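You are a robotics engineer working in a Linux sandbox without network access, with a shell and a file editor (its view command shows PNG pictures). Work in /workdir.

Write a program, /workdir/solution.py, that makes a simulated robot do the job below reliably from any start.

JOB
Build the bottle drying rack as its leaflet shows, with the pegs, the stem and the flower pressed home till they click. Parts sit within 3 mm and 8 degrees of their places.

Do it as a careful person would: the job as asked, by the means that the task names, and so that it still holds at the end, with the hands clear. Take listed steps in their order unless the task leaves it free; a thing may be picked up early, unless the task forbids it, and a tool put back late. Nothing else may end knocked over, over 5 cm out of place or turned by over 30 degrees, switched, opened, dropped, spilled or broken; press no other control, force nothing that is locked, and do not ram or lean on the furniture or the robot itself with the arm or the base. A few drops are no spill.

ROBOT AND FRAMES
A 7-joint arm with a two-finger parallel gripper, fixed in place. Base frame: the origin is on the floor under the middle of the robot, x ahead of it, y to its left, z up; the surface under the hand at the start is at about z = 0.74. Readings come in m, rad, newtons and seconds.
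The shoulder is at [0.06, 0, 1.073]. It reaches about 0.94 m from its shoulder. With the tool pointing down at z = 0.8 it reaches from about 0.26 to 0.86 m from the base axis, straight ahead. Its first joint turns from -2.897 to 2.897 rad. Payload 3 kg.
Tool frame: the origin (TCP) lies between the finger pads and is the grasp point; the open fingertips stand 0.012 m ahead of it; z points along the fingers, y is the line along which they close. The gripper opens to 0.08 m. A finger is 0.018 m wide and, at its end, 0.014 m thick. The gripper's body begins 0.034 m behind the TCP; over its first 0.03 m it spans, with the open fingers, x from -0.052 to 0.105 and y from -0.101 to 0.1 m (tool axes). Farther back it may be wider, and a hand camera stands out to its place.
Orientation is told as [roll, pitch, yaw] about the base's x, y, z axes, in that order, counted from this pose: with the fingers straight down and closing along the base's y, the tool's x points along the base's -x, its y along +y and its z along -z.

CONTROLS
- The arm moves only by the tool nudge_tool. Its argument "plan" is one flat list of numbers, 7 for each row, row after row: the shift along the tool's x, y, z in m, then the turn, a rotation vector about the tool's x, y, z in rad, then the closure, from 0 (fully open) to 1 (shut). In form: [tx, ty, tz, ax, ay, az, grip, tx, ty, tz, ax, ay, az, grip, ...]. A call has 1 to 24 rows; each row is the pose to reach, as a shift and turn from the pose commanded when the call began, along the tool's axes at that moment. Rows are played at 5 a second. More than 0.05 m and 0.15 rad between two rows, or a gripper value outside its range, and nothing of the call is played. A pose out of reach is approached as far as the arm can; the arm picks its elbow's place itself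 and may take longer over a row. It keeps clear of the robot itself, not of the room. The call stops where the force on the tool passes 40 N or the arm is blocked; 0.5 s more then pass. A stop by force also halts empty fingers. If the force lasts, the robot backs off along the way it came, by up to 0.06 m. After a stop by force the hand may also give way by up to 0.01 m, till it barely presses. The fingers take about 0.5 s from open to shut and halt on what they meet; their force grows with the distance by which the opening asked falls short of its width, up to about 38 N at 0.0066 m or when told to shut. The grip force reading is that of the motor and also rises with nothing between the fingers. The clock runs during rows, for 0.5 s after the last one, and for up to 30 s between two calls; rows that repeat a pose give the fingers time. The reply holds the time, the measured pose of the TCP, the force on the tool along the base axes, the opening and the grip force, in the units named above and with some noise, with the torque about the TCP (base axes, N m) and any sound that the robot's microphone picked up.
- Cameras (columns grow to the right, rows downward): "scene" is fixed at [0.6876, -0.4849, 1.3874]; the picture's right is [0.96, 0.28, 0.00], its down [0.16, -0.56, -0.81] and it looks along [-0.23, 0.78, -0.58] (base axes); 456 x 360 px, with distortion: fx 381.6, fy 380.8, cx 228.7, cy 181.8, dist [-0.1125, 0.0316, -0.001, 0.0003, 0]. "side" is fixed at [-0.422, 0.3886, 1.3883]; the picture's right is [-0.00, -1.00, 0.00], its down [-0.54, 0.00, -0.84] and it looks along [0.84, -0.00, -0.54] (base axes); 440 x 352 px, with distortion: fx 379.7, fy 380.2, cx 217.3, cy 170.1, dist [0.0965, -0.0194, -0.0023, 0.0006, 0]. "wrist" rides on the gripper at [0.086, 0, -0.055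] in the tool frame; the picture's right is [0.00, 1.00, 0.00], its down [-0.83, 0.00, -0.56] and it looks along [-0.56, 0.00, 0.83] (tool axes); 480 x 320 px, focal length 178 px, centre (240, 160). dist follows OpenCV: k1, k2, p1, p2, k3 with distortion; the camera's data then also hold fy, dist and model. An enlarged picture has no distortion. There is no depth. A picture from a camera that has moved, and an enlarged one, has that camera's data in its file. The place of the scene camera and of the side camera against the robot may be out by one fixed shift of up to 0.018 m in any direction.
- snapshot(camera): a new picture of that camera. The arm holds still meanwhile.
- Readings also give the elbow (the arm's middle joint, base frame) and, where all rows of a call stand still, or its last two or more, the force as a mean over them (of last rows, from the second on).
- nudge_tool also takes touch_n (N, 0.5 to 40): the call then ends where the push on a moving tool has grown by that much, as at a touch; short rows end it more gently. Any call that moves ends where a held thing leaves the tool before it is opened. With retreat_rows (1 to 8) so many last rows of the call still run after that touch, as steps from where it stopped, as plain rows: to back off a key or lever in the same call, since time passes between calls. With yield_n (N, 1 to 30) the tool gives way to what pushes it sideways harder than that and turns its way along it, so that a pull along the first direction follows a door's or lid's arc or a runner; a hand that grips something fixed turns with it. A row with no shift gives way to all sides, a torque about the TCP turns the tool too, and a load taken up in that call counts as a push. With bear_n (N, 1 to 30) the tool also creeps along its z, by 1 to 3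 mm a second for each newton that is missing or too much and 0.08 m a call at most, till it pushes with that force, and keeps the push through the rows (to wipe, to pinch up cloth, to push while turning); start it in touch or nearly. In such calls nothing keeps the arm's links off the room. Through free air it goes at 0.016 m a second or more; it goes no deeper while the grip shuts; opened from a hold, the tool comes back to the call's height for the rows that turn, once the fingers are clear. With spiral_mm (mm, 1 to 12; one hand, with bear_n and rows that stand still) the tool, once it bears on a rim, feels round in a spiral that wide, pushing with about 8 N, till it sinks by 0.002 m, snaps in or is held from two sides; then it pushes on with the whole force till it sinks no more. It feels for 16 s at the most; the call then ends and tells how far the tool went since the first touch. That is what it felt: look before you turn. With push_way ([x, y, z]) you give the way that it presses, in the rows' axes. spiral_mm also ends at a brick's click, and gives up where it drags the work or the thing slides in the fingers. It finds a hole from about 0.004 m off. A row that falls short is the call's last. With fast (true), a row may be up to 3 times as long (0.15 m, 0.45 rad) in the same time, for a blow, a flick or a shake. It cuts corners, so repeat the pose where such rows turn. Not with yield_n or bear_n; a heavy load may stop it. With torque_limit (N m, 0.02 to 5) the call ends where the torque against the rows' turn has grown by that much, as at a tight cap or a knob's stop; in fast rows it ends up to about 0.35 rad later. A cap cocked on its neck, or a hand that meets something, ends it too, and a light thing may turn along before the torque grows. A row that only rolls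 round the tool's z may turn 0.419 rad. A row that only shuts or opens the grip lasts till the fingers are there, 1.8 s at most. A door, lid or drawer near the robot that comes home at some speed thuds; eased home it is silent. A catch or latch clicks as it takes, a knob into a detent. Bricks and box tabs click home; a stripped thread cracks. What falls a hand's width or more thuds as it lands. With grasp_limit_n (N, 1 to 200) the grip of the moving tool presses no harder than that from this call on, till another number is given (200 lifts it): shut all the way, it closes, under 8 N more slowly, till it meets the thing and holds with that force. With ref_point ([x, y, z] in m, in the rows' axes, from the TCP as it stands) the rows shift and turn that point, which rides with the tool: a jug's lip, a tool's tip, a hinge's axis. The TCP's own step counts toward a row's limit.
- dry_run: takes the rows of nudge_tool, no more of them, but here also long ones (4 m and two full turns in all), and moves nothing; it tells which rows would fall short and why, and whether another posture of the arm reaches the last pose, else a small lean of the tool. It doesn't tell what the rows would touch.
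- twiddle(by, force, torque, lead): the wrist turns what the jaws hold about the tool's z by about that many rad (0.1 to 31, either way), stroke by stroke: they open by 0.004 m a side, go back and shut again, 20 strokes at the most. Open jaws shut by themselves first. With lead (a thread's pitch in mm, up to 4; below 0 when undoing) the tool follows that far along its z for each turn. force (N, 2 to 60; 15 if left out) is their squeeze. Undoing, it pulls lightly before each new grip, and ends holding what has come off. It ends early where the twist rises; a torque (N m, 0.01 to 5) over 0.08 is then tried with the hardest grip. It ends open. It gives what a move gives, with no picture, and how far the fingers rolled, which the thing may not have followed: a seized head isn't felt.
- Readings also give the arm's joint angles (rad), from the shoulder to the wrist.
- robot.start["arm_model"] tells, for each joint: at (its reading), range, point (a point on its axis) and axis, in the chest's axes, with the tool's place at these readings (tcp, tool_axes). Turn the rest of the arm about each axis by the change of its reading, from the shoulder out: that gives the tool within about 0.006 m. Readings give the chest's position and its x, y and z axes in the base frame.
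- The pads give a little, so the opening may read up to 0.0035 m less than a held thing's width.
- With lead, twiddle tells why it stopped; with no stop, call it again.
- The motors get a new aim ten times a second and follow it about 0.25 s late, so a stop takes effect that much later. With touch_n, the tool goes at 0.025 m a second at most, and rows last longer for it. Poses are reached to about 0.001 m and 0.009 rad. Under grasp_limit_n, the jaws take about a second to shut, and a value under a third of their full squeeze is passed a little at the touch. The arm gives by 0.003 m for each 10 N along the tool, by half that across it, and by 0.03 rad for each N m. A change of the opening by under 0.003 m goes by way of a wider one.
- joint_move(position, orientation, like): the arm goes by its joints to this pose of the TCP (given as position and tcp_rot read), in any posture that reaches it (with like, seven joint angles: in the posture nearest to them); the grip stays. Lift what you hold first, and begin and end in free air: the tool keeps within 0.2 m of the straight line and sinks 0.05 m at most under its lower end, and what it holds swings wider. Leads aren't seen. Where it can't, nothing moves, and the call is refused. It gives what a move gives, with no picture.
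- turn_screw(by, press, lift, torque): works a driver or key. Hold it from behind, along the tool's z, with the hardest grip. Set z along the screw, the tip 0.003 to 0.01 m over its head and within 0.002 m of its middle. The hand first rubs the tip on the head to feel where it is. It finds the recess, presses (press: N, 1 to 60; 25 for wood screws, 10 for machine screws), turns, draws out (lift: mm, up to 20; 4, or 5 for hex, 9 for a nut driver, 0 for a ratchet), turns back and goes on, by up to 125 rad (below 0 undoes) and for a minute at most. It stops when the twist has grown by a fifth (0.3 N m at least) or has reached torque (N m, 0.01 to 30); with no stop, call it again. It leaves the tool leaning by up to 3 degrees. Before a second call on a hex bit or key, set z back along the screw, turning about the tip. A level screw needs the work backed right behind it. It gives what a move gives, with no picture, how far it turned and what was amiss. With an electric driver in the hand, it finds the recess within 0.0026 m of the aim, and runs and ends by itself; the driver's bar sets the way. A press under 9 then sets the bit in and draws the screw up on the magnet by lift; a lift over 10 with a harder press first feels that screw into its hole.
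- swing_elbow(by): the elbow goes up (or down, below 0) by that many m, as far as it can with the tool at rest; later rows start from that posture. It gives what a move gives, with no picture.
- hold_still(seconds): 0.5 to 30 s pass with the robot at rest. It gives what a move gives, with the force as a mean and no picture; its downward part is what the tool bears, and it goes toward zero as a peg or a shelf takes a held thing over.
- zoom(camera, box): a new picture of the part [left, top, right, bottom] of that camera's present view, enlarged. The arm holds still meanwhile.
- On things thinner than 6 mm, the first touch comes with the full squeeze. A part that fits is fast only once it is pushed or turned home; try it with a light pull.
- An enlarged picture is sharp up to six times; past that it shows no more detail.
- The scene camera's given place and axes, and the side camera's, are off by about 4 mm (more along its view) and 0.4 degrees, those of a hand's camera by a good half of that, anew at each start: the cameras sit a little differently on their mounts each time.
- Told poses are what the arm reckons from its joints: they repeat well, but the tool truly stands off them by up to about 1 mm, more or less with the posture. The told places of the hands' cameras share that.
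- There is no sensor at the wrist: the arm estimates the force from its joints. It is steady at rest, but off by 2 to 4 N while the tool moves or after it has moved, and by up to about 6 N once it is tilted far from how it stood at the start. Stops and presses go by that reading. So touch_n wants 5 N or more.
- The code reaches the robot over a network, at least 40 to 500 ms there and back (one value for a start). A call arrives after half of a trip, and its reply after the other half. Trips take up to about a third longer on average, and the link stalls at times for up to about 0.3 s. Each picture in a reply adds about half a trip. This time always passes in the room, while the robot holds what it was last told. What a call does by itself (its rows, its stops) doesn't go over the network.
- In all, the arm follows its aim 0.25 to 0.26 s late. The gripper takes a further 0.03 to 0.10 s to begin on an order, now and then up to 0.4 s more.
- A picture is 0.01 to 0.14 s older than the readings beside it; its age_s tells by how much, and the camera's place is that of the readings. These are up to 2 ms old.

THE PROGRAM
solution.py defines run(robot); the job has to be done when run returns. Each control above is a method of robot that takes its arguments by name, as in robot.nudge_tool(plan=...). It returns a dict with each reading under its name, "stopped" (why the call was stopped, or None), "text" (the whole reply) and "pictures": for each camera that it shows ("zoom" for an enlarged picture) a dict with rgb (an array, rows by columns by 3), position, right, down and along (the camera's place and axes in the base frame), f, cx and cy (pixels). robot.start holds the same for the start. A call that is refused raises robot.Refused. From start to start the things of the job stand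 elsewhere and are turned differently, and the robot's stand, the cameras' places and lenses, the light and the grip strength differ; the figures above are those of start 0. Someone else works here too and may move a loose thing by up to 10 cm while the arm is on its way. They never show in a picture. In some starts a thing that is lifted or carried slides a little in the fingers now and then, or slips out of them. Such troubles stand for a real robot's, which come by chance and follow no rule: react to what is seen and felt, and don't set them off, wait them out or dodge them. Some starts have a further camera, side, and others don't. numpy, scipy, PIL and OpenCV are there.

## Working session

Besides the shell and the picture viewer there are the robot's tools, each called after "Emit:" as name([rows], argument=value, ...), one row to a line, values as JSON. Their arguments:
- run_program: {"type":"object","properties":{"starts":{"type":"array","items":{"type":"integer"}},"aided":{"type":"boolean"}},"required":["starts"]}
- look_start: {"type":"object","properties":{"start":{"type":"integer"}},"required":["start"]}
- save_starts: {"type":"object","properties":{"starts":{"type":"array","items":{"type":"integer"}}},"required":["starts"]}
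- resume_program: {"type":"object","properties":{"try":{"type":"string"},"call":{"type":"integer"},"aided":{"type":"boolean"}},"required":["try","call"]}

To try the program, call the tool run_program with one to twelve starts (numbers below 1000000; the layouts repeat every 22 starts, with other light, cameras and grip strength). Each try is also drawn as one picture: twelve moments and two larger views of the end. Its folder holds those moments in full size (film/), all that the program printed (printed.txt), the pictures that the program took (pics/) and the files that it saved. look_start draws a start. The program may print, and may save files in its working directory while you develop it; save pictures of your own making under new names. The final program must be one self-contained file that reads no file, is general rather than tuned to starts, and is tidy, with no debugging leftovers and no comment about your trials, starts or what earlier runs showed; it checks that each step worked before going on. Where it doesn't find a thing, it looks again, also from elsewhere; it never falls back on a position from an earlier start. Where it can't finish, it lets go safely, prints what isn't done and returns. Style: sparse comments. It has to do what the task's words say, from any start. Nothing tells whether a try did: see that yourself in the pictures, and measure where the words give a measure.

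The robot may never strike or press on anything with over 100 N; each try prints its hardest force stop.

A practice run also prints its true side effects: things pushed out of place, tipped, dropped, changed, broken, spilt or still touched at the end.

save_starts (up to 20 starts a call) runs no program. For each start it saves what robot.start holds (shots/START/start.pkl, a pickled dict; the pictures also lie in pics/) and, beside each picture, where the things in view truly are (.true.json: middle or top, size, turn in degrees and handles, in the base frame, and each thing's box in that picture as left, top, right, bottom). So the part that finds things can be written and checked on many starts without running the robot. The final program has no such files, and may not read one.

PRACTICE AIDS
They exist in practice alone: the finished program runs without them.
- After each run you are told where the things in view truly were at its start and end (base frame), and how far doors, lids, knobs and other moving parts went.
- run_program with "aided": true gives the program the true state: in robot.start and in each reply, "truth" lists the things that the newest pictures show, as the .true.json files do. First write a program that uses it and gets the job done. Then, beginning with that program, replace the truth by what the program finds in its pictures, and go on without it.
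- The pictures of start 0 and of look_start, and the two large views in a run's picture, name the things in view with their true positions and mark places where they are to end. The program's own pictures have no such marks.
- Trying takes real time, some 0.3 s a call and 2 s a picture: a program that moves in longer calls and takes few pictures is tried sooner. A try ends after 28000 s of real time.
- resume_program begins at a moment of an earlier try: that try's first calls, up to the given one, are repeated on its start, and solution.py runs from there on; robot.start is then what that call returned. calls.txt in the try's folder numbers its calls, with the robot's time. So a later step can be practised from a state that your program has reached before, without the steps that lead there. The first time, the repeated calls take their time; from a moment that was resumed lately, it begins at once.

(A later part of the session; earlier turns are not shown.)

Emit:
run_program(starts=[220,221,223,225,226,230,231,232,233,236])

```text
start 220: the program ran to its end; ended at 821 s after 432 calls; force stops 0; side effects: none; picture: runs/033_start220/film.png
truly, at the start (base frame, m): drying rack base middle [0.496, 0.293, 0.756], turned 32.0 degrees; plate hoop middle [0.124, 0.552, 0.782], turned -45.0 degrees; plate hoop middle [0.155, 0.52, 0.782], turned -45.0 degrees; plate hoop middle [0.187, 0.489, 0.782], turned -45.0 degrees; plate hoop middle [0.219, 0.457, 0.782], turned -45.0 degrees; plate hoop middle [0.251, 0.425, 0.782], turned -45.0 degrees; wide branch ring middle [0.418, 0.692, 0.757], turned 147.0 degrees; narrow branch ring middle [0.311, 0.809, 0.757], turned -140.0 degrees; spacer sleeve middle [0.408, 0.454, 0.76], turned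 73.0 degrees; spoon pot middle [0.795, 0.102, 0.784], turned -21.0 degrees; short bottle peg middle [0.582, 0.08, 0.788], turned -45.0 degrees; short bottle peg middle [0.695, -0.033, 0.788], turned -45.0 degrees; short bottle peg middle [0.709, 0.094, 0.788], turned -45.0 degrees; tall bottle peg middle [0.639, 0.023, 0.811], turned -45.0 degrees; tall bottle peg middle [0.653, 0.151, 0.811], turned -45.0 degrees; tall bottle peg middle [0.766, 0.037, 0.811], turned -45.0 degrees
truly, at the end (base frame, m): drying rack base middle [0.496, 0.293, 0.756], turned 32.0 degrees; plate hoop middle [0.407, 0.181, 0.797], turned 33.0 degrees; plate hoop middle [0.433, 0.197, 0.797], turned 33.0 degrees; plate hoop middle [0.458, 0.213, 0.797], turned 33.0 degrees; plate hoop middle [0.484, 0.229, 0.797], turned 33.0 degrees; plate hoop middle [0.509, 0.245, 0.797], turned 33.0 degrees; wide branch ring middle [0.379, 0.281, 0.862], turned 122.0 degrees; narrow branch ring middle [0.378, 0.281, 0.928], turned -149.0 degrees; spacer sleeve middle [0.38, 0.281, 0.891], turned 146.0 degrees; spoon pot middle [0.453, 0.332, 0.799], turned -59.0 degrees; short bottle peg middle [0.585, 0.273, 0.803], turned 127.0 degrees; short bottle peg middle [0.516, 0.383, 0.804], turned 37.0 degrees; short bottle peg middle [0.551, 0.328, 0.803], turned -164.0 degrees; tall bottle peg middle [0.606, 0.363, 0.826], turned -74.0 degrees; tall bottle peg middle [0.641, 0.308, 0.826], turned -73.0 degrees; tall bottle peg middle [0.571, 0.417, 0.826], turned 68.0 degrees
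narrow ring: the narrow ring is not where it was
The rack is built.

start 221: the program ran to its end; ended at 807 s after 480 calls; force stops 0; side effects: none; picture: runs/033_start221/film.png
truly, at the start (base frame, m): drying rack base middle [0.547, -0.004, 0.756], turned -94.0 degrees; plate hoop middle [0.422, 0.431, 0.782], turned -92.0 degrees; plate hoop middle [0.42, 0.387, 0.782], turned -92.0 degrees; plate hoop middle [0.418, 0.342, 0.782], turned -92.0 degrees; plate hoop middle [0.416, 0.297, 0.782], turned -92.0 degrees; plate hoop middle [0.414, 0.252, 0.782], turned -92.0 degrees; wide branch ring middle [0.561, 0.429, 0.761], turned 132.0 degrees; narrow branch ring middle [0.591, 0.234, 0.761], turned -90.0 degrees; spacer sleeve middle [0.738, 0.349, 0.76], turned 16.0 degrees; spoon pot middle [0.598, -0.438, 0.784], turned -104.0 degrees; short bottle peg middle [0.418, -0.255, 0.788], turned -90.0 degrees; short bottle peg middle [0.418, -0.415, 0.788], turned -90.0 degrees; short bottle peg middle [0.518, -0.335, 0.788], turned -90.0 degrees; tall bottle peg middle [0.418, -0.335, 0.811], turned -90.0 degrees; tall bottle peg middle [0.518, -0.255, 0.811], turned -90.0 degrees; tall bottle peg middle [0.518, -0.415, 0.811], turned -90.0 degrees
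truly, at the end (base frame, m): drying rack base middle [0.547, -0.004, 0.756], turned -94.0 degrees; plate hoop middle [0.508, 0.134, 0.797], turned 87.0 degrees; plate hoop middle [0.506, 0.104, 0.797], turned 87.0 degrees; plate hoop middle [0.504, 0.074, 0.797], turned -93.0 degrees; plate hoop middle [0.502, 0.043, 0.797], turned 87.0 degrees; plate hoop middle [0.5, 0.014, 0.797], turned -93.0 degrees; wide branch ring middle [0.605, 0.097, 0.862], turned 86.0 degrees; narrow branch ring middle [0.606, 0.097, 0.928], turned 176.0 degrees; spacer sleeve middle [0.606, 0.097, 0.891], turned -20.0 degrees; spoon pot middle [0.603, 0.008, 0.799], turned -36.0 degrees; short bottle peg middle [0.478, -0.065, 0.803], turned 8.0 degrees; short bottle peg middle [0.608, -0.073, 0.803], turned 96.0 degrees; short bottle peg middle [0.543, -0.069, 0.803], turned -133.0 degrees; tall bottle peg middle [0.541, -0.135, 0.826], turned -112.0 degrees; tall bottle peg middle [0.474, -0.13, 0.826], turned -92.0 degrees; tall bottle peg middle [0.604, -0.138, 0.826], turned -62.0 degrees
The rack is built.

start 223: the program ran to its end; ended at 658 s after 392 calls; force stops 0; side effects: none; picture: runs/033_start223/film.png
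truly, at the start (base frame, m): drying rack base middle [0.405, 0.391, 0.756], turned -45.0 degrees; plate hoop middle [0.018, 0.588, 0.782], turned -45.0 degrees; plate hoop middle [0.049, 0.556, 0.782], turned -45.0 degrees; plate hoop middle [0.081, 0.524, 0.782], turned -45.0 degrees; plate hoop middle [0.113, 0.492, 0.782], turned -45.0 degrees; plate hoop middle [0.145, 0.46, 0.782], turned -45.0 degrees; wide branch ring middle [0.158, 0.817, 0.758], turned 47.0 degrees; narrow branch ring middle [0.226, 0.681, 0.761], turned 67.0 degrees; spacer sleeve middle [0.159, 0.547, 0.764], turned 125.0 degrees; spoon pot middle [0.719, 0.21, 0.784], turned 28.0 degrees; short bottle peg middle [0.486, 0.118, 0.788], turned -48.0 degrees; short bottle peg middle [0.592, -0.002, 0.788], turned -48.0 degrees; short bottle peg middle [0.614, 0.124, 0.788], turned -48.0 degrees; tall bottle peg middle [0.539, 0.058, 0.811], turned -48.0 degrees; tall bottle peg middle [0.561, 0.184, 0.811], turned -48.0 degrees; tall bottle peg middle [0.667, 0.064, 0.811], turned -48.0 degrees
truly, at the end (base frame, m): drying rack base middle [0.405, 0.391, 0.756], turned -45.0 degrees; plate hoop middle [0.275, 0.453, 0.797], turned -44.0 degrees; plate hoop middle [0.297, 0.431, 0.797], turned -44.0 degrees; plate hoop middle [0.318, 0.41, 0.797], turned -44.0 degrees; plate hoop middle [0.339, 0.389, 0.797], turned -44.0 degrees; plate hoop middle [0.361, 0.368, 0.797], turned -44.0 degrees; wide branch ring middle [0.367, 0.502, 0.862], turned 45.0 degrees; narrow branch ring middle [0.367, 0.502, 0.928], turned 45.0 degrees; spacer sleeve middle [0.368, 0.503, 0.891], turned 86.0 degrees; spoon pot middle [0.434, 0.441, 0.799], turned 20.0 degrees; short bottle peg middle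 [0.406, 0.299, 0.803], turned 53.0 degrees; short bottle peg middle [0.498, 0.391, 0.803], turned 142.0 degrees; short bottle peg middle [0.451, 0.345, 0.803], turned -89.0 degrees; tall bottle peg middle [0.497, 0.299, 0.826], turned -38.0 degrees; tall bottle peg middle [0.451, 0.253, 0.826], turned -47.0 degrees; tall bottle peg middle [0.543, 0.345, 0.826], turned 3.0 degrees
The rack is built.

start 225: the program ran to its end; ended at 1510 s after 798 calls; force stops 0; side effects: none; picture: runs/033_start225/film.png
truly, at the start (base frame, m): drying rack base middle [0.431, 0.346, 0.756], turned -51.0 degrees; plate hoop middle [0.053, 0.552, 0.782], turned -45.0 degrees; plate hoop middle [0.085, 0.52, 0.782], turned -45.0 degrees; plate hoop middle [0.117, 0.489, 0.782], turned -45.0 degrees; plate hoop middle [0.148, 0.457, 0.782], turned -45.0 degrees; plate hoop middle [0.18, 0.425, 0.782], turned -45.0 degrees; wide branch ring middle [0.324, 0.685, 0.758], turned 73.0 degrees; narrow branch ring middle [0.276, 0.274, 0.757], turned 40.0 degrees; spacer sleeve middle [0.39, 0.772, 0.76], turned 147.0 degrees; spoon pot middle [0.737, 0.284, 0.78], turned -59.0 degrees; short bottle peg middle [0.511, 0.08, 0.788], turned -45.0 degrees; short bottle peg middle [0.624, -0.033, 0.788], turned -45.0 degrees; short bottle peg middle [0.639, 0.094, 0.788], turned -45.0 degrees; tall bottle peg middle [0.568, 0.023, 0.811], turned -45.0 degrees; tall bottle peg middle [0.582, 0.151, 0.811], turned -45.0 degrees; tall bottle peg middle [0.695, 0.037, 0.811], turned -45.0 degrees
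truly, at the end (base frame, m): drying rack base middle [0.431, 0.346, 0.756], turned -51.0 degrees; plate hoop middle [0.309, 0.421, 0.797], turned -50.0 degrees; plate hoop middle [0.327, 0.398, 0.797], turned 130.0 degrees; plate hoop middle [0.346, 0.375, 0.797], turned -50.0 degrees; plate hoop middle [0.366, 0.351, 0.797], turned 130.0 degrees; plate hoop middle [0.384, 0.328, 0.797], turned -50.0 degrees; wide branch ring middle [0.405, 0.461, 0.862], turned 128.0 degrees; narrow branch ring middle [0.405, 0.46, 0.928], turned 39.0 degrees; spacer sleeve middle [0.406, 0.461, 0.891], turned -7.0 degrees; spoon pot middle [0.464, 0.392, 0.799], turned -99.0 degrees; short bottle peg middle [0.421, 0.256, 0.803], turned 45.0 degrees; short bottle peg middle [0.522, 0.337, 0.803], turned 136.0 degrees; short bottle peg middle [0.472, 0.296, 0.803], turned -95.0 degrees; tall bottle peg middle [0.518, 0.243, 0.826], turned -35.0 degrees; tall bottle peg middle [0.462, 0.202, 0.826], turned -54.0 degrees; tall bottle peg middle [0.564, 0.287, 0.826], turned -5.0 degrees
flower: the flower is not in the hand as it should be
flower: the flower is not in the hand as it should be
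flower: the flower is not in the hand as it should be
flower: stopped in row 24: the held thing left the tool; the commanded pose is now the measured one
flower: no flower is within reach
flower: no flower is within reach
flower: no flower is within reach
flower: no flower is within reach
flower: no flower is within reach
flower: no flower is within reach
flower: a flower had to be laid down elsewhere
flower: a flower had to be laid down elsewhere
flower: the grasp missed the flower
The rack is built.

start 226: the program ran to its end; ended at 758 s after 424 calls; force stops 0; side effects: none; picture: runs/033_start226/film.png
truly, at the start (base frame, m): drying rack base middle [0.583, 0.044, 0.756], turned -94.0 degrees; plate hoop middle [0.478, 0.453, 0.782], turned -90.0 degrees; plate hoop middle [0.478, 0.408, 0.782], turned -90.0 degrees; plate hoop middle [0.478, 0.363, 0.782], turned -90.0 degrees; plate hoop middle [0.478, 0.318, 0.782], turned -90.0 degrees; plate hoop middle [0.478, 0.273, 0.782], turned -90.0 degrees; wide branch ring middle [0.672, 0.365, 0.761], turned -16.0 degrees; narrow branch ring middle [0.619, 0.274, 0.761], turned 100.0 degrees; spacer sleeve middle [0.426, 0.515, 0.76], turned 176.0 degrees; spoon pot middle [0.649, -0.358, 0.784], turned -112.0 degrees; short bottle peg middle [0.468, -0.205, 0.788], turned -90.0 degrees; short bottle peg middle [0.468, -0.365, 0.788], turned -90.0 degrees; short bottle peg middle [0.568, -0.285, 0.788], turned -90.0 degrees; tall bottle peg middle [0.468, -0.285, 0.811], turned -90.0 degrees; tall bottle peg middle [0.568, -0.205, 0.811], turned -90.0 degrees; tall bottle peg middle [0.568, -0.365, 0.811], turned -90.0 degrees
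truly, at the end (base frame, m): drying rack base middle [0.583, 0.044, 0.756], turned -94.0 degrees; plate hoop middle [0.545, 0.183, 0.797], turned -93.0 degrees; plate hoop middle [0.543, 0.152, 0.797], turned 87.0 degrees; plate hoop middle [0.541, 0.122, 0.797], turned -93.0 degrees; plate hoop middle [0.539, 0.093, 0.797], turned 87.0 degrees; plate hoop middle [0.536, 0.063, 0.797], turned -93.0 degrees; wide branch ring middle [0.643, 0.145, 0.862], turned -94.0 degrees; narrow branch ring middle [0.642, 0.145, 0.928], turned -4.0 degrees; spacer sleeve middle [0.643, 0.145, 0.891], turned 137.0 degrees; spoon pot middle [0.638, 0.055, 0.799], turned -156.0 degrees; short bottle peg middle [0.514, -0.016, 0.803], turned 2.0 degrees; short bottle peg middle [0.644, -0.025, 0.803], turned 92.0 degrees; short bottle peg middle [0.579, -0.021, 0.803], turned -139.0 degrees; tall bottle peg middle [0.575, -0.086, 0.826], turned -29.0 degrees; tall bottle peg middle [0.509, -0.081, 0.826], turned -89.0 degrees; tall bottle peg middle [0.639, -0.09, 0.826], turned -58.0 degrees
narrow ring: the narrow ring is not where it was
The rack is built.

start 230: the program ran to its end; ended at 1029 s after 496 calls; force stops 0; side effects: none; picture: runs/033_start230/film.png
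truly, at the start (base frame, m): drying rack base middle [0.532, -0.052, 0.756], turned -2.0 degrees; plate hoop middle [0.428, 0.403, 0.782], turned -90.0 degrees; plate hoop middle [0.428, 0.358, 0.782], turned -90.0 degrees; plate hoop middle [0.428, 0.313, 0.782], turned -90.0 degrees; plate hoop middle [0.428, 0.268, 0.782], turned -90.0 degrees; plate hoop middle [0.428, 0.223, 0.782], turned -90.0 degrees; wide branch ring middle [0.415, 0.502, 0.757], turned -41.0 degrees; narrow branch ring middle [0.722, 0.266, 0.757], turned -47.0 degrees; spacer sleeve middle [0.629, 0.214, 0.764], turned -165.0 degrees; spoon pot middle [0.649, -0.427, 0.784], turned 166.0 degrees; short bottle peg middle [0.424, -0.259, 0.788], turned -89.0 degrees; short bottle peg middle [0.427, -0.419, 0.788], turned -89.0 degrees; short bottle peg middle [0.525, -0.337, 0.788], turned -89.0 degrees; tall bottle peg middle [0.425, -0.339, 0.811], turned -89.0 degrees; tall bottle peg middle [0.524, -0.257, 0.811], turned -89.0 degrees; tall bottle peg middle [0.527, -0.417, 0.811], turned -89.0 degrees
truly, at the end (base frame, m): drying rack base middle [0.532, -0.052, 0.756], turned -3.0 degrees; plate hoop middle [0.394, -0.093, 0.797], turned 178.0 degrees; plate hoop middle [0.424, -0.095, 0.797], turned -2.0 degrees; plate hoop middle [0.454, -0.096, 0.797], turned 178.0 degrees; plate hoop middle [0.485, -0.098, 0.797], turned -2.0 degrees; plate hoop middle [0.515, -0.099, 0.797], turned 178.0 degrees; wide branch ring middle [0.429, 0.005, 0.862], turned -92.0 degrees; narrow branch ring middle [0.429, 0.005, 0.928], turned -2.0 degrees; spacer sleeve middle [0.429, 0.005, 0.891], turned 168.0 degrees; spoon pot middle [0.518, 0.004, 0.799], turned -171.0 degrees; short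 bottle peg middle [0.594, -0.12, 0.803], turned 97.0 degrees; short bottle peg middle [0.6, 0.011, 0.803], turned 4.0 degrees; short bottle peg middle [0.597, -0.055, 0.803], turned 164.0 degrees; tall bottle peg middle [0.662, -0.057, 0.826], turned -105.0 degrees; tall bottle peg middle [0.659, -0.122, 0.826], turned -96.0 degrees; tall bottle peg middle [0.664, 0.008, 0.826], turned -76.0 degrees
short peg: stopped in row 11: the held thing left the tool; the commanded pose is now the measured one
short peg: the short peg is not in the hand as it should be
short peg: the short peg is not in the hand as it should be
The rack is built.

start 231: the program ran to its end; ended at 732 s after 386 calls; force stops 0; side effects: none; picture: runs/033_start231/film.png
truly, at the start (base frame, m): drying rack base middle [0.473, -0.013, 0.756], turned 30.0 degrees; plate hoop middle [0.378, 0.403, 0.782], turned -90.0 degrees; plate hoop middle [0.378, 0.358, 0.782], turned -90.0 degrees; plate hoop middle [0.378, 0.313, 0.782], turned -90.0 degrees; plate hoop middle [0.378, 0.268, 0.782], turned -90.0 degrees; plate hoop middle [0.378, 0.223, 0.782], turned -90.0 degrees; wide branch ring middle [0.529, 0.494, 0.757], turned 142.0 degrees; narrow branch ring middle [0.349, 0.494, 0.757], turned 126.0 degrees; spacer sleeve middle [0.705, 0.263, 0.76], turned -80.0 degrees; spoon pot middle [0.602, -0.354, 0.784], turned 32.0 degrees; short bottle peg middle [0.365, -0.265, 0.788], turned -91.0 degrees; short bottle peg middle [0.36, -0.424, 0.788], turned -91.0 degrees; short bottle peg middle [0.462, -0.347, 0.788], turned -91.0 degrees; tall bottle peg middle [0.362, -0.344, 0.811], turned -91.0 degrees; tall bottle peg middle [0.464, -0.267, 0.811],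 turned -91.0 degrees; tall bottle peg middle [0.46, -0.427, 0.811], turned -91.0 degrees
truly, at the end (base frame, m): drying rack base middle [0.473, -0.013, 0.756], turned 30.0 degrees; plate hoop middle [0.379, -0.121, 0.797], turned -150.0 degrees; plate hoop middle [0.406, -0.106, 0.797], turned -149.0 degrees; plate hoop middle [0.432, -0.092, 0.797], turned -149.0 degrees; plate hoop middle [0.459, -0.076, 0.797], turned -150.0 degrees; plate hoop middle [0.484, -0.062, 0.797], turned -149.0 degrees; wide branch ring middle [0.357, -0.02, 0.862], turned -150.0 degrees; narrow branch ring middle [0.357, -0.02, 0.928], turned -151.0 degrees; spacer sleeve middle [0.357, -0.019, 0.891], turned 62.0 degrees; spoon pot middle [0.433, 0.028, 0.799], turned -137.0 degrees; short bottle peg middle [0.562, -0.037, 0.803], turned -40.0 degrees; short bottle peg middle [0.498, 0.076, 0.803], turned -31.0 degrees; short bottle peg middle [0.53, 0.019, 0.803], turned -162.0 degrees; tall bottle peg middle [0.586, 0.052, 0.826], turned -70.0 degrees; tall bottle peg middle [0.619, -0.005, 0.826], turned -80.0 degrees; tall bottle peg middle [0.555, 0.108, 0.826], turned -50.0 degrees
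The rack is built.

start 232: the program ran to its end; ended at 721 s after 416 calls; force stops 0; side effects: none; picture: runs/033_start232/film.png
truly, at the start (base frame, m): drying rack base middle [0.563, -0.11, 0.756], turned -90.0 degrees; plate hoop middle [0.41, 0.31, 0.782], turned -88.0 degrees; plate hoop middle [0.412, 0.265, 0.782], turned -88.0 degrees; plate hoop middle [0.413, 0.22, 0.782], turned -88.0 degrees; plate hoop middle [0.415, 0.175, 0.782], turned -88.0 degrees; plate hoop middle [0.416, 0.13, 0.782], turned -88.0 degrees; wide branch ring middle [0.649, 0.308, 0.761], turned -21.0 degrees; narrow branch ring middle [0.384, -0.188, 0.757], turned 136.0 degrees; spacer sleeve middle [0.362, 0.396, 0.76], turned 129.0 degrees; spoon pot middle [0.59, -0.477, 0.784], turned 16.0 degrees; short bottle peg middle [0.418, -0.355, 0.788], turned -90.0 degrees; short bottle peg middle [0.418, -0.515, 0.788], turned -90.0 degrees; short bottle peg middle [0.518, -0.435, 0.788], turned -90.0 degrees; tall bottle peg middle [0.418, -0.435, 0.811], turned -90.0 degrees; tall bottle peg middle [0.518, -0.355, 0.811], turned -90.0 degrees; tall bottle peg middle [0.518, -0.515, 0.811], turned -90.0 degrees
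truly, at the end (base frame, m): drying rack base middle [0.563, -0.11, 0.756], turned -90.0 degrees; plate hoop middle [0.515, 0.027, 0.797], turned -89.0 degrees; plate hoop middle [0.515, -0.004, 0.797], turned -89.0 degrees; plate hoop middle [0.515, -0.035, 0.797], turned -89.0 degrees; plate hoop middle [0.515, -0.065, 0.797], turned -89.0 degrees; plate hoop middle [0.515, -0.094, 0.797], turned -89.0 degrees; wide branch ring middle [0.615, -0.005, 0.862], turned -90.0 degrees; narrow branch ring middle [0.615, -0.004, 0.928], turned 90.0 degrees; spacer sleeve middle [0.615, -0.005, 0.891], turned 50.0 degrees; spoon pot middle [0.618, -0.094, 0.799], turned -54.0 degrees; short bottle peg middle [0.498, -0.175, 0.803], turned 12.0 degrees; short bottle peg middle [0.628, -0.175, 0.803], turned 100.0 degrees; short bottle peg middle [0.563, -0.175, 0.803], turned -130.0 degrees; tall bottle peg middle [0.563, -0.24, 0.826], turned -108.0 degrees; tall bottle peg middle [0.628, -0.24, 0.826], turned -68.0 degrees; tall bottle peg middle [0.498, -0.239, 0.826], turned -49.0 degrees
narrow ring: the narrow ring is not where it was
The rack is built.

start 233: the program ran to its end; ended at 1801 s after 927 calls; force stops 0; side effects: none; picture: runs/033_start233/film.png
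truly, at the start (base frame, m): drying rack base middle [0.414, 0.258, 0.756], turned 53.0 degrees; plate hoop middle [0.053, 0.482, 0.782], turned -45.0 degrees; plate hoop middle [0.085, 0.45, 0.782], turned -45.0 degrees; plate hoop middle [0.117, 0.418, 0.782], turned -45.0 degrees; plate hoop middle [0.148, 0.386, 0.782], turned -45.0 degrees; plate hoop middle [0.18, 0.354, 0.782], turned -45.0 degrees; wide branch ring middle [0.049, 0.597, 0.757], turned 114.0 degrees; narrow branch ring middle [0.188, 0.559, 0.761], turned -38.0 degrees; spacer sleeve middle [0.221, 0.282, 0.76], turned -31.0 degrees; spoon pot middle [0.787, 0.282, 0.78], turned 121.0 degrees; short bottle peg middle [0.511, 0.009, 0.788], turned -45.0 degrees; short bottle peg middle [0.624, -0.104, 0.788], turned -45.0 degrees; short bottle peg middle [0.639, 0.023, 0.788], turned -45.0 degrees; tall bottle peg middle [0.568, -0.047, 0.811], turned -45.0 degrees; tall bottle peg middle [0.582, 0.08, 0.811], turned -45.0 degrees; tall bottle peg middle [0.695, -0.033, 0.811], turned -45.0 degrees
truly, at the end (base frame, m): drying rack base middle [0.414, 0.258, 0.756], turned 53.0 degrees; plate hoop middle [0.371, 0.123, 0.797], turned -127.0 degrees; plate hoop middle [0.388, 0.146, 0.797], turned -126.0 degrees; plate hoop middle [0.405, 0.168, 0.797], turned -127.0 degrees; plate hoop middle [0.425, 0.193, 0.797], turned -126.0 degrees; plate hoop middle [0.443, 0.217, 0.797], turned -126.0 degrees; wide branch ring middle [0.308, 0.207, 0.862], turned 142.0 degrees; narrow branch ring middle [0.309, 0.207, 0.928], turned -37.0 degrees; spacer sleeve middle [0.308, 0.207, 0.891], turned 131.0 degrees; spoon pot middle [0.362, 0.28, 0.799], turned 21.0 degrees; short bottle peg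 middle [0.505, 0.271, 0.803], turned -5.0 degrees; short bottle peg middle [0.402, 0.35, 0.803], turned 155.0 degrees; short bottle peg middle [0.453, 0.31, 0.803], turned -136.0 degrees; tall bottle peg middle [0.493, 0.362, 0.826], turned -45.0 degrees; tall bottle peg middle [0.545, 0.322, 0.826], turned -47.0 degrees; tall bottle peg middle [0.441, 0.401, 0.826], turned -16.0 degrees
wide ring: the wide ring does not go in
wide ring: the wide ring does not go in
wide ring: the wide ring does not go in
wide ring: the wide ring does not go in
wide ring: the wide ring does not go in
flower: stopped in row 14: the held thing left the tool; the commanded pose is now the measured one
flower: no flower is within reach
flower: no flower is within reach
flower: no flower is within reach
flower: no flower is within reach
flower: no flower is within reach
flower: no flower is within reach
flower: no flower is within reach
flower: no flower is within reach
flower: no flower is within reach
flower: no flower is within reach
flower: no flower is within reach
flower: no flower is within reach
flower: no flower is within reach
flower: no flower is within reach
Stopped: the flower could not be fitted. Not fitted: flower.

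start 236: the program ran to its end; ended at 729 s after 390 calls; force stops 0; side effects: none; picture: runs/033_start236/film.png
truly, at the start (base frame, m): drying rack base middle [0.432, 0.411, 0.756], turned -48.0 degrees; plate hoop middle [0.053, 0.631, 0.782], turned -46.0 degrees; plate hoop middle [0.084, 0.599, 0.782], turned -46.0 degrees; plate hoop middle [0.115, 0.566, 0.782], turned -46.0 degrees; plate hoop middle [0.146, 0.533, 0.782], turned -46.0 degrees; plate hoop middle [0.177, 0.501, 0.782], turned -46.0 degrees; wide branch ring middle [0.091, 0.798, 0.757], turned -157.0 degrees; narrow branch ring middle [0.016, 0.714, 0.757], turned -166.0 degrees; spacer sleeve middle [0.194, 0.681, 0.764], turned 23.0 degrees; spoon pot middle [0.722, 0.222, 0.784], turned -148.0 degrees; short bottle peg middle [0.524, 0.163, 0.788], turned -45.0 degrees; short bottle peg middle [0.636, 0.049, 0.788], turned -45.0 degrees; short bottle peg middle [0.651, 0.177, 0.788], turned -45.0 degrees; tall bottle peg middle [0.58, 0.106, 0.811], turned -45.0 degrees; tall bottle peg middle [0.594, 0.233, 0.811], turned -45.0 degrees; tall bottle peg middle [0.707, 0.12, 0.811], turned -45.0 degrees
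truly, at the end (base frame, m): drying rack base middle [0.432, 0.411, 0.756], turned -48.0 degrees; plate hoop middle [0.306, 0.481, 0.797], turned -47.0 degrees; plate hoop middle [0.326, 0.458, 0.797], turned 132.0 degrees; plate hoop middle [0.346, 0.436, 0.797], turned -48.0 degrees; plate hoop middle [0.367, 0.413, 0.797], turned 133.0 degrees; plate hoop middle [0.386, 0.39, 0.797], turned -47.0 degrees; wide branch ring middle [0.401, 0.524, 0.862], turned 132.0 degrees; narrow branch ring middle [0.401, 0.524, 0.928], turned 131.0 degrees; spacer sleeve middle [0.401, 0.524, 0.891], turned 1.0 degrees; spoon pot middle [0.463, 0.459, 0.799], turned 162.0 degrees; short bottle peg middle [0.427, 0.32, 0.803], turned 54.0 degrees; short bottle peg middle [0.524, 0.406, 0.803], turned 142.0 degrees; short bottle peg middle [0.475, 0.363, 0.803], turned -87.0 degrees; tall bottle peg middle [0.519, 0.314, 0.826], turned -47.0 degrees; tall bottle peg middle [0.47, 0.271, 0.826], turned -47.0 degrees; tall bottle peg middle [0.571, 0.358, 0.826], turned -13.0 degrees
The rack is built.
```

```bash
cd /workdir && cp solution.py old/solution_033.py && ls runs/033_start233 runs/033_start233/film && ls runs/033_start233/pics | wc -l && head -c 1500 runs/033_start233/calls.txt
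```

```text
runs/033_start233:
calls.txt
film
film.png
pics
printed.txt
solution.py

runs/033_start233/film:
00_0s.png
01_57s.png
02_125s.png
03_201s.png
04_283s.png
05_449s.png
06_619s.png
07_900s.png
08_1052s.png
09_1298s.png
10_1525s.png
11_1801s.png
598
1 1.6 s nudge_tool
2 5.1 s nudge_tool
3 5.4 s snapshot
4 8.4 s nudge_tool
5 8.7 s snapshot
6 11.7 s nudge_tool
7 15.4 s nudge_tool
8 15.8 s snapshot
9 18.1 s nudge_tool
10 18.4 s snapshot
11 20.8 s nudge_tool
12 21.2 s snapshot
13 23.3 s nudge_tool
14 23.6 s snapshot
15 25.8 s nudge_tool
16 26.1 s snapshot
17 28.7 s nudge_tool
18 29.1 s snapshot
19 32.0 s nudge_tool
20 32.3 s snapshot
21 35.1 s nudge_tool
22 35.4 s snapshot
23 38.1 s nudge_tool
24 38.5 s snapshot
25 50.1 s nudge_tool
26 51.4 s nudge_tool
27 53.0 s nudge_tool
28 53.4 s zoom
29 56.9 s nudge_tool
30 57.2 s zoom
31 60.8 s nudge_tool
32 61.1 s zoom
33 64.7 s nudge_tool
34 65.0 s zoom
35 70.7 s nudge_tool
36 72.8 s nudge_tool
37 73.0 s zoom
38 75.2 s nudge_tool
39 75.5 s zoom
40 96.1 s nudge_tool
41 101.8 s nudge_tool
42 102.0 s zoom
43 105.8 s nudge_tool
44 106.1 s zoom
45 109.8 s nudge_tool
46 110.1 s zoom
47 125.4 s nudge_tool
48 126.8 s nudge_tool
49 127.1 s snapshot
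50 130.5 s nudge_tool
51 130.8 s zoom
52 132.1 s nudge_tool
53 134.8 s nudge_tool
54 135.9 s nudge_tool
55 137.6 s nudge_tool
56 142.1 s nudge_tool
57 142.4 s snapshot
58 144.7 s nudge_tool
59 145.0 s zoom
60 146.5 s nudge_tool
61 149.3 s nudge_tool
62 150.8 s nudge_tool
63 152.0 s nudge_tool
64 153.4 s nudge_tool
65 153.7 s zoom
66 155.7 s nudge_tool
67 156.0 s zoom
68 161.2 s nudge_tool
69 161.5 s snapshot
70 165.0 s nudge_tool
71 165.3 s zoom
72 166.5 s nudge_tool
73 169.2 s nudge_tool
74 170.4 s nudge_tool
75 172.0 s nudge_tool
76 177.3 s nudge
```

View /workdir/runs/033_start233/film.png

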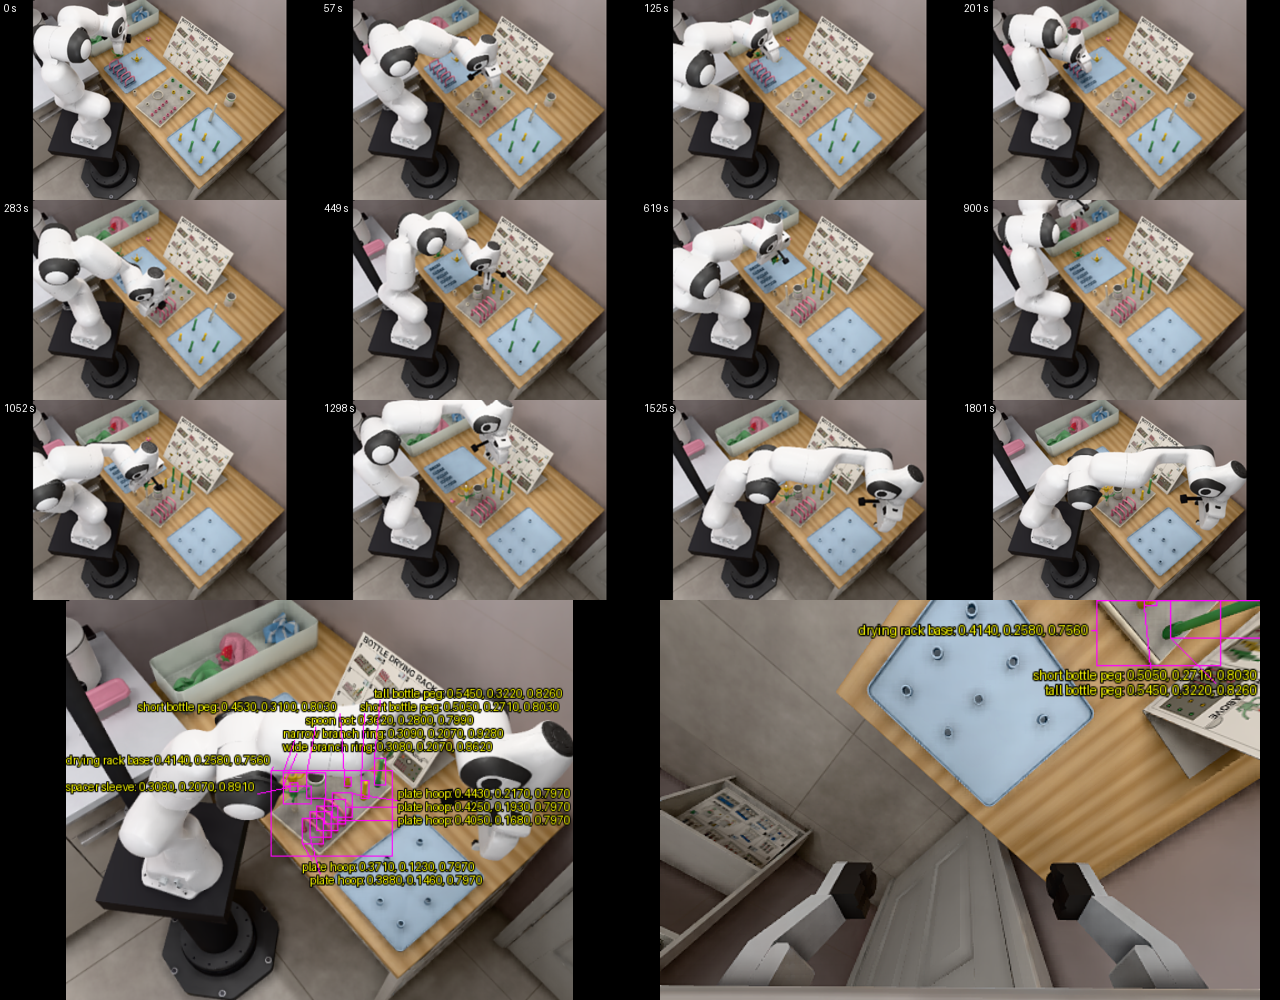

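View /workdir/runs/033_start225/film.png

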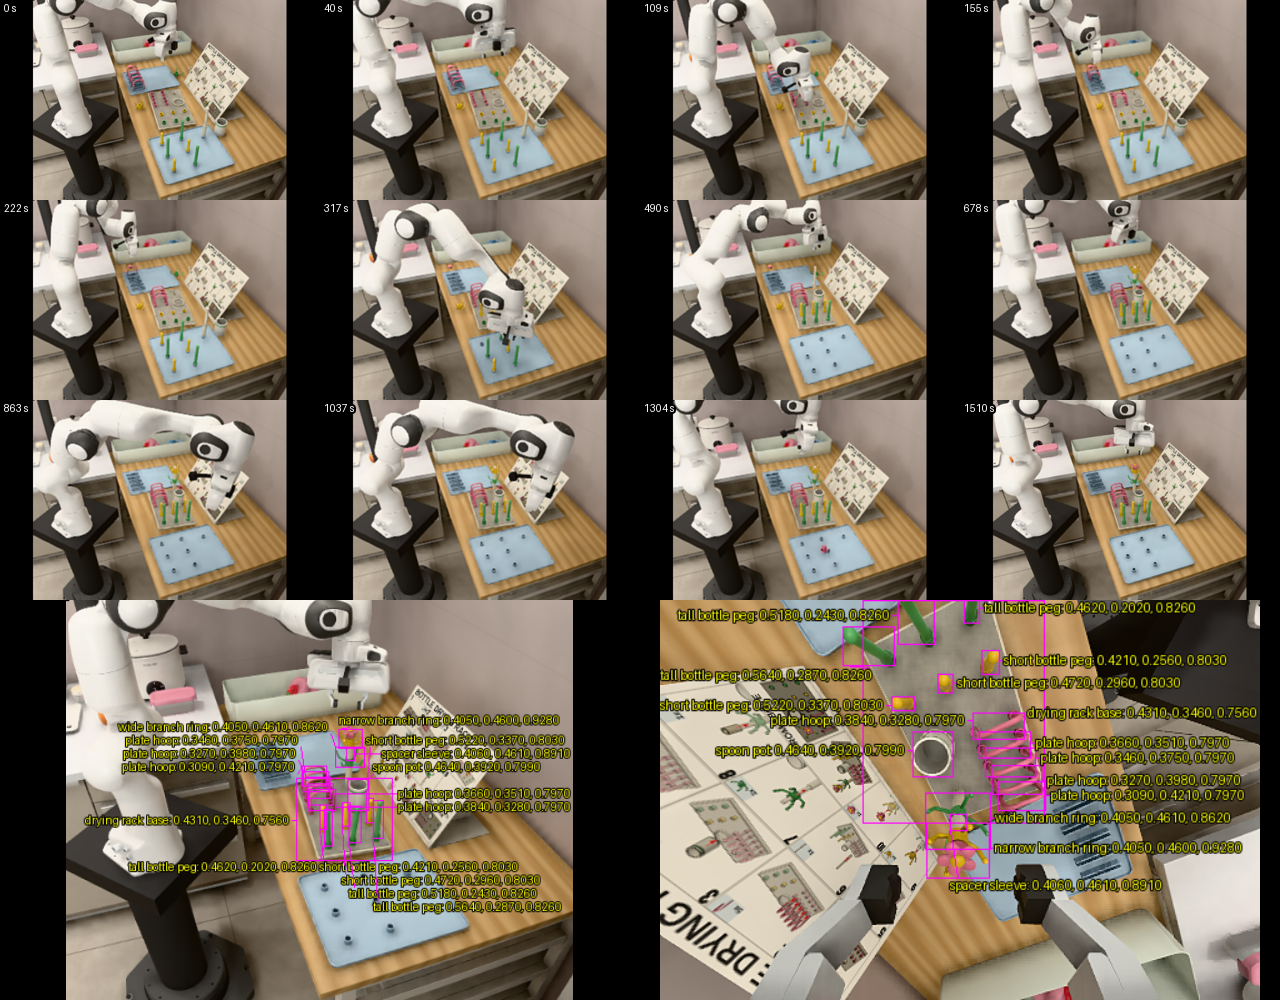

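```bash
cd /workdir && ls runs/033_start233/pics | grep png | tr '\n' ' ' | cut -c1-6000; echo; awk '{printf "%s:%s:%s ", $1,$2,substr($4,1,1)}' runs/033_start233/calls.txt | cut -c3300-8000; cat mont.py; cat runs/033_start233/pics/$(ls runs/033_start233/pics | grep json | tail -1)
```

```text
000_scene.png 000_side.png 000_wrist.png 004_wrist.png 006_wrist.png 010_wrist.png 013_wrist.png 015_wrist.png 018_wrist.png 020_wrist.png 023_wrist.png 025_wrist.png 028_wrist.png 030_wrist.png 035_zoom.png 038_zoom.png 040_zoom.png 043_zoom.png 047_zoom.png 049_zoom.png 054_zoom.png 056_zoom.png 059_zoom.png 063_wrist.png 065_zoom.png 073_wrist.png 075_zoom.png 082_zoom.png 084_zoom.png 087_wrist.png 089_zoom.png 096_wrist.png 099_zoom.png 105_zoom.png 108_zoom.png 110_wrist.png 112_zoom.png 120_wrist.png 122_zoom.png 129_zoom.png 131_zoom.png 133_wrist.png 135_zoom.png 142_wrist.png 145_zoom.png 151_zoom.png 153_zoom.png 156_wrist.png 158_zoom.png 165_wrist.png 167_zoom.png 173_zoom.png 175_zoom.png 180_wrist.png 182_zoom.png 190_wrist.png 192_zoom.png 197_zoom.png 200_wrist.png 202_zoom.png 208_wrist.png 210_zoom.png 220_wrist.png 223_zoom.png 230_wrist.png 233_zoom.png 241_wrist.png 243_zoom.png 251_wrist.png 253_zoom.png 263_wrist.png 265_zoom.png 272_wrist.png 274_zoom.png 282_wrist.png 285_zoom.png 292_wrist.png 294_zoom.png 303_wrist.png 305_zoom.png 312_wrist.png 314_zoom.png 323_wrist.png 325_zoom.png 331_wrist.png 334_zoom.png 341_wrist.png 343_zoom.png 351_wrist.png 353_zoom.png 358_zoom.png 363_zoom.png 368_zoom.png 373_zoom.png 379_zoom.png 386_wrist.png 388_wrist.png 390_wrist.png 392_wrist.png 395_zoom.png 400_zoom.png 405_zoom.png 410_zoom.png 415_zoom.png 420_zoom.png 428_wrist.png 430_wrist.png 432_wrist.png 434_wrist.png 436_zoom.png 441_zoom.png 447_zoom.png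 452_zoom.png 457_zoom.png 462_zoom.png 475_zoom.png 477_zoom.png 479_zoom.png 482_wrist.png 484_wrist.png 486_wrist.png 488_wrist.png 490_wrist.png 492_wrist.png 495_wrist.png 497_wrist.png 499_wrist.png 503_zoom.png 505_zoom.png 507_zoom.png 511_zoom.png 513_zoom.png 515_zoom.png 517_wrist.png 519_zoom.png 527_wrist.png 529_zoom.png 534_zoom.png 539_zoom.png 544_zoom.png 549_zoom.png 554_zoom.png 561_wrist.png 564_wrist.png 566_wrist.png 568_wrist.png 570_zoom.png 575_zoom.png 580_zoom.png 585_zoom.png 590_zoom.png 595_zoom.png 603_wrist.png 605_wrist.png 607_wrist.png 609_wrist.png 611_zoom.png 617_zoom.png 620_wrist.png 622_zoom.png 631_wrist.png 633_zoom.png 639_zoom.png 642_wrist.png 644_zoom.png 650_wrist.png 653_zoom.png 659_zoom.png 662_wrist.png 664_zoom.png 675_wrist.png 677_wrist.png 679_wrist.png 681_wrist.png 683_wrist.png 686_wrist.png 688_wrist.png 690_wrist.png 692_wrist.png 696_zoom.png 698_zoom.png 700_zoom.png 705_wrist.png 709_wrist.png 712_wrist.png 714_wrist.png 716_wrist.png 718_wrist.png 720_wrist.png 722_wrist.png 724_wrist.png 729_wrist.png 731_wrist.png 733_wrist.png 735_wrist.png 737_wrist.png 741_wrist.png 743_wrist.png 745_wrist.png 747_wrist.png 753_wrist.png 755_wrist.png 757_wrist.png 759_wrist.png 761_wrist.png 763_wrist.png 765_wrist.png 767_wrist.png 769_wrist.png 774_wrist.png 776_wrist.png 778_wrist.png 780_wrist.png 782_wrist.png 784_wrist.png 786_wrist.png 788_wrist.png 790_wrist.png 796_wrist.png 798_wrist.png 800_wrist.png 802_wrist.png 804_wrist.png 806_wrist.png 808_wrist.png 810_wrist.png 812_wrist.png 817_wrist.png 819_wrist.png 821_wrist.png 823_wrist.png 825_wrist.png 827_wrist.png 829_wrist.png 831_wrist.png 833_wrist.png 839_wrist.png 841_wrist.png 843_wrist.png 845_wrist.png 847_wrist.png 849_wrist.png 851_wrist.png 853_wrist.png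 855_wrist.png 860_wrist.png 862_wrist.png 864_wrist.png 866_wrist.png 868_wrist.png 872_wrist.png 874_wrist.png 876_wrist.png 878_wrist.png 884_wrist.png 886_wrist.png 888_wrist.png 890_wrist.png 892_wrist.png 894_wrist.png 896_wrist.png 898_wrist.png 900_wrist.png 905_wrist.png 907_wrist.png 909_wrist.png 911_wrist.png 913_wrist.png 915_wrist.png 917_wrist.png 919_wrist.png 921_wrist.png 926_wrist.png 928_wrist.png 931_wrist.png 933_wrist.png 935_wrist.png 937_wrist.png 939_wrist.png 941_wrist.png 943_wrist.png 948_wrist.png 950_wrist.png 952_wrist.png 954_wrist.png 956_wrist.png 958_wrist.png 960_wrist.png 962_wrist.png 964_wrist.png 969_wrist.png 971_wrist.png 973_wrist.png 975_wrist.png 977_wrist.png 979_wrist.png 981_wrist.png 984_wrist.png 986_wrist.png 

9:n 289:579.6:n 290:584.1:n 291:584.4:s 292:586.9:n 293:587.2:z 294:588.9:n 295:591.7:n 296:593.7:n 297:594.9:n 298:596.7:n 299:602.6:n 300:603.0:s 301:606.4:n 302:606.7:z 303:608.0:n 304:610.7:n 305:611.9:n 306:613.5:n 307:619.1:n 308:621.5:n 309:621.8:s 310:623.8:n 311:624.0:z 312:625.9:n 313:628.0:n 314:629.6:n 315:630.6:n 316:631.0:z 317:632.8:n 318:634.8:n 319:636.4:n 320:637.4:n 321:637.7:z 322:639.5:n 323:641.5:n 324:643.1:n 325:644.1:n 326:644.4:z 327:646.2:n 328:648.1:n 329:649.8:n 330:650.7:n 331:651.1:z 332:652.9:n 333:654.8:n 334:656.4:n 335:657.4:n 336:657.6:z 337:659.5:n 338:661.4:n 339:663.0:n 340:664.6:n 341:670.2:n 342:671.8:n 343:672.1:s 344:676.0:n 345:676.3:s 346:680.1:n 347:680.4:s 348:686.5:n 349:686.8:s 350:688.6:n 351:688.9:z 352:690.7:n 353:692.6:n 354:694.2:n 355:695.1:n 356:695.5:z 357:697.3:n 358:699.1:n 359:700.7:n 360:701.7:n 361:702.0:z 362:703.9:n 363:705.9:n 364:707.5:n 365:708.6:n 366:708.9:z 367:710.8:n 368:712.6:n 369:714.2:n 370:715.2:n 371:715.6:z 372:717.4:n 373:719.4:n 374:721.0:n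 375:722.0:n 376:722.3:z 377:724.1:n 378:725.8:n 379:727.5:n 380:728.9:n 381:734.6:n 382:736.2:n 383:736.5:s 384:740.3:n 385:740.6:s 386:744.4:n 387:744.7:s 388:750.7:n 389:751.0:s 390:752.9:n 391:753.2:z 392:755.0:n 393:757.0:n 394:758.5:n 395:759.6:n 396:759.9:z 397:761.8:n 398:763.5:n 399:765.1:n 400:766.2:n 401:766.5:z 402:768.3:n 403:770.1:n 404:771.8:n 405:772.9:n 406:773.2:z 407:775.0:n 408:776.6:n 409:778.2:n 410:779.3:n 411:779.5:z 412:781.4:n 413:783.2:n 414:784.9:n 415:785.8:n 416:786.1:z 417:787.9:n 418:789.7:n 419:791.4:n 420:797.0:n 421:799.6:n 422:804.2:n 423:805.5:n 424:807.3:n 425:809.7:n 426:815.4:n 427:816.6:n 428:816.9:z 429:820.6:n 430:820.9:z 431:824.8:n 432:825.1:z 433:827.5:n 434:832.3:n 435:832.7:s 436:835.0:n 437:835.3:s 438:837.6:n 439:837.9:s 440:840.1:n 441:840.5:s 442:842.7:n 443:843.0:s 444:845.7:n 445:846.0:s 446:848.7:n 447:849.0:s 448:851.7:n 449:852.0:s 450:854.7:n 451:855.0:s 452:868.6:n 453:874.2:n 454:877.6:n 455:877.9:z 456:881.4:n 457:881.7:z 458:885.3:n 459:885.5:z 460:900.3:n 461:905.5:n 462:905.8:z 463:909.4:n 464:909.7:z 465:913.2:n 466:913.5:z 467:929.5:n 468:929.8:s 469:933.2:n 470:933.5:z 471:934.8:n 472:937.4:n 473:938.6:n 474:940.2:n 475:945.9:n 476:948.4:n 477:948.7:s 478:950.6:n 479:951.1:z 480:953.0:n 481:954.8:n 482:956.5:n 483:957.5:n 484:957.8:z 485:959.5:n 486:961.5:n 487:963.1:n 488:964.1:n 489:964.3:z 490:966.2:n 491:968.1:n 492:969.7:n 493:970.7:n 494:971.0:z 495:972.9:n 496:974.7:n 497:976.3:n 498:977.3:n 499:977.6:z 500:979.4:n 501:981.0:n 502:982.6:n 503:983.7:n 504:984.0:z 505:985.8:n 506:987.7:n 507:989.3:n 508:990.9:n 509:996.5:n 510:998.1:n 511:998.4:s 512:1002.2:n 513:1002.4:s 514:1006.2:n 515:1006.6:s 516:1012.5:n 517:1012.9:s 518:1014.8:n 519:1015.1:z 520:1017.0:n 521:1019.0:n 522:1020.6:n 523:1021.6:n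 524:1021.9:z 525:1023.7:n 526:1025.6:n 527:1027.2:n 528:1028.2:n 529:1028.5:z 530:1030.3:n 531:1032.2:n 532:1033.9:n 533:1034.9:n 534:1035.3:z 535:1037.1:n 536:1039.1:n 537:1040.8:n 538:1041.8:n 539:1042.0:z 540:1043.8:n 541:1045.7:n 542:1047.3:n 543:1048.4:n 544:1048.8:z 545:1050.6:n 546:1052.5:n 547:1054.1:n 548:1055.7:n 549:1061.3:n 550:1062.9:n 551:1063.2:s 552:1067.0:n 553:1067.2:s 554:1071.0:n 555:1071.3:s 556:1077.4:n 557:1077.7:s 558:1079.6:n 559:1079.9:z 560:1081.8:n 561:1084.6:n 562:1087.5:n 563:1088.8:n 564:1090.6:n 565:1090.9:z 566:1098.5:n 567:1102.7:n 568:1103.0:s 569:1106.3:n 570:1106.6:z 571:1108.0:n 572:1110.5:n 573:1111.8:n 574:1113.3:n 575:1116.0:n 576:1121.7:n 577:1125.7:n 578:1125.9:s 579:1127.9:n 580:1128.2:z 581:1130.1:n 582:1132.9:n 583:1136.4:n 584:1137.6:n 585:1139.4:n 586:1139.7:z 587:1145.6:n 588:1148.9:n 589:1149.2:s 590:1152.7:n 591:1153.0:z 592:1154.2:n 593:1156.9:n 594:1158.1:n 595:1159.7:n 596:1165.2:n 597:1165.5:s 598:1167.4:n 599:1167.7:z 600:1169.4:n 601:1172.3:n 602:1174.5:n 603:1176.2:n 604:1178.1:n 605:1178.4:z 606:1184.9:n 607:1186.8:n 608:1187.0:s 609:1190.5:n 610:1190.8:z 611:1192.0:n 612:1194.8:n 613:1196.6:n 614:1198.2:n 615:1203.9:n 616:1207.4:n 617:1209.0:n 618:1210.6:n 619:1212.1:n 620:1217.5:n 621:1217.8:s 622:1220.2:n 623:1220.6:s 624:1222.9:n 625:1223.3:s 626:1225.4:n 627:1225.8:s 628:1227.9:n 629:1228.2:s 630:1230.8:n 631:1231.2:s 632:1233.9:n 633:1234.2:s 634:1236.9:n 635:1237.2:s 636:1240.0:n 637:1240.2:s 638:1252.0:n 639:1257.6:n 640:1259.5:n 641:1259.8:z 642:1263.6:n 643:1263.9:z 644:1267.7:n 645:1268.1:z 646:1280.2:n 647:1281.4:n 648:1282.4:n 649:1287.4:n 650:1287.8:s 651:1288.9:n 652:1292.7:j 653:1294.9:n 654:1295.2:s 655:1297.5:n 656:1297.8:s 657:1300.0:n 658:1300.3:s 659:1302.6:n 660:1302.8:s 661:1305.4:n 662:1305.7:s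 663:1308.5:n 664:1308.8:s 665:1311.6:n 666:1312.0:s 667:13
import sys, cv2, numpy as np
def mont(files, out, cols=3, scale=1.0, size=None, label=True):
    ims=[cv2.imread(f) if isinstance(f,str) else f for f in files]
    ims=[cv2.resize(i,None,fx=scale,fy=scale,interpolation=cv2.INTER_CUBIC) if scale!=1 else i for i in ims]
    if size: ims=[cv2.resize(i,None,fx=size/i.shape[1],fy=size/i.shape[1],interpolation=cv2.INTER_AREA if size<i.shape[1] else cv2.INTER_CUBIC) for i in ims]
    h=max(i.shape[0] for i in ims); w=max(i.shape[1] for i in ims)
    rows=(len(ims)+cols-1)//cols
    M=np.zeros((rows*h,cols*w,3),np.uint8)
    for k,i in enumerate(ims):
        r,c=divmod(k,cols); M[r*h:r*h+i.shape[0],c*w:c*w+i.shape[1]]=i
        if label and isinstance(files[k],str): cv2.putText(M,'/'.join(files[k].split('/')[-3:]).replace('pics/','')[-28:],(c*w+3,r*h+12),0,0.4,(0,255,255),1)
    cv2.imwrite(out,M)
if __name__=='__main__':
    mont(sys.argv[4:],sys.argv[1],int(sys.argv[2]),size=int(sys.argv[3]) or None)
{"position": [0.6468, -0.0066, 1.1697], "right": [0.0076, 1.0, 0.0017], "down": [0.9215, -0.0077, 0.3882], "along": [0.3883, -0.0015, -0.9216], "f": 177.7, "cx": 240.0, "cy": 160.0, "age_s": 0.03}
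```

```bash
cd /workdir && P=runs/033_start233/pics; python3 mont.py v/a.png 3 480 $P/341_wrist.png $P/343_zoom.png $P/351_wrist.png $P/353_zoom.png $P/358_zoom.png $P/363_zoom.png $P/395_zoom.png $P/529_zoom.png $P/611_zoom.png; python3 mont.py v/b.png 3 480 $P/662_wrist.png $P/664_zoom.png $P/677_wrist.png $P/679_wrist.png $P/681_wrist.png $P/688_wrist.png $P/696_zoom.png $P/698_zoom.png $P/700_zoom.png
```

```text
(no output)
```

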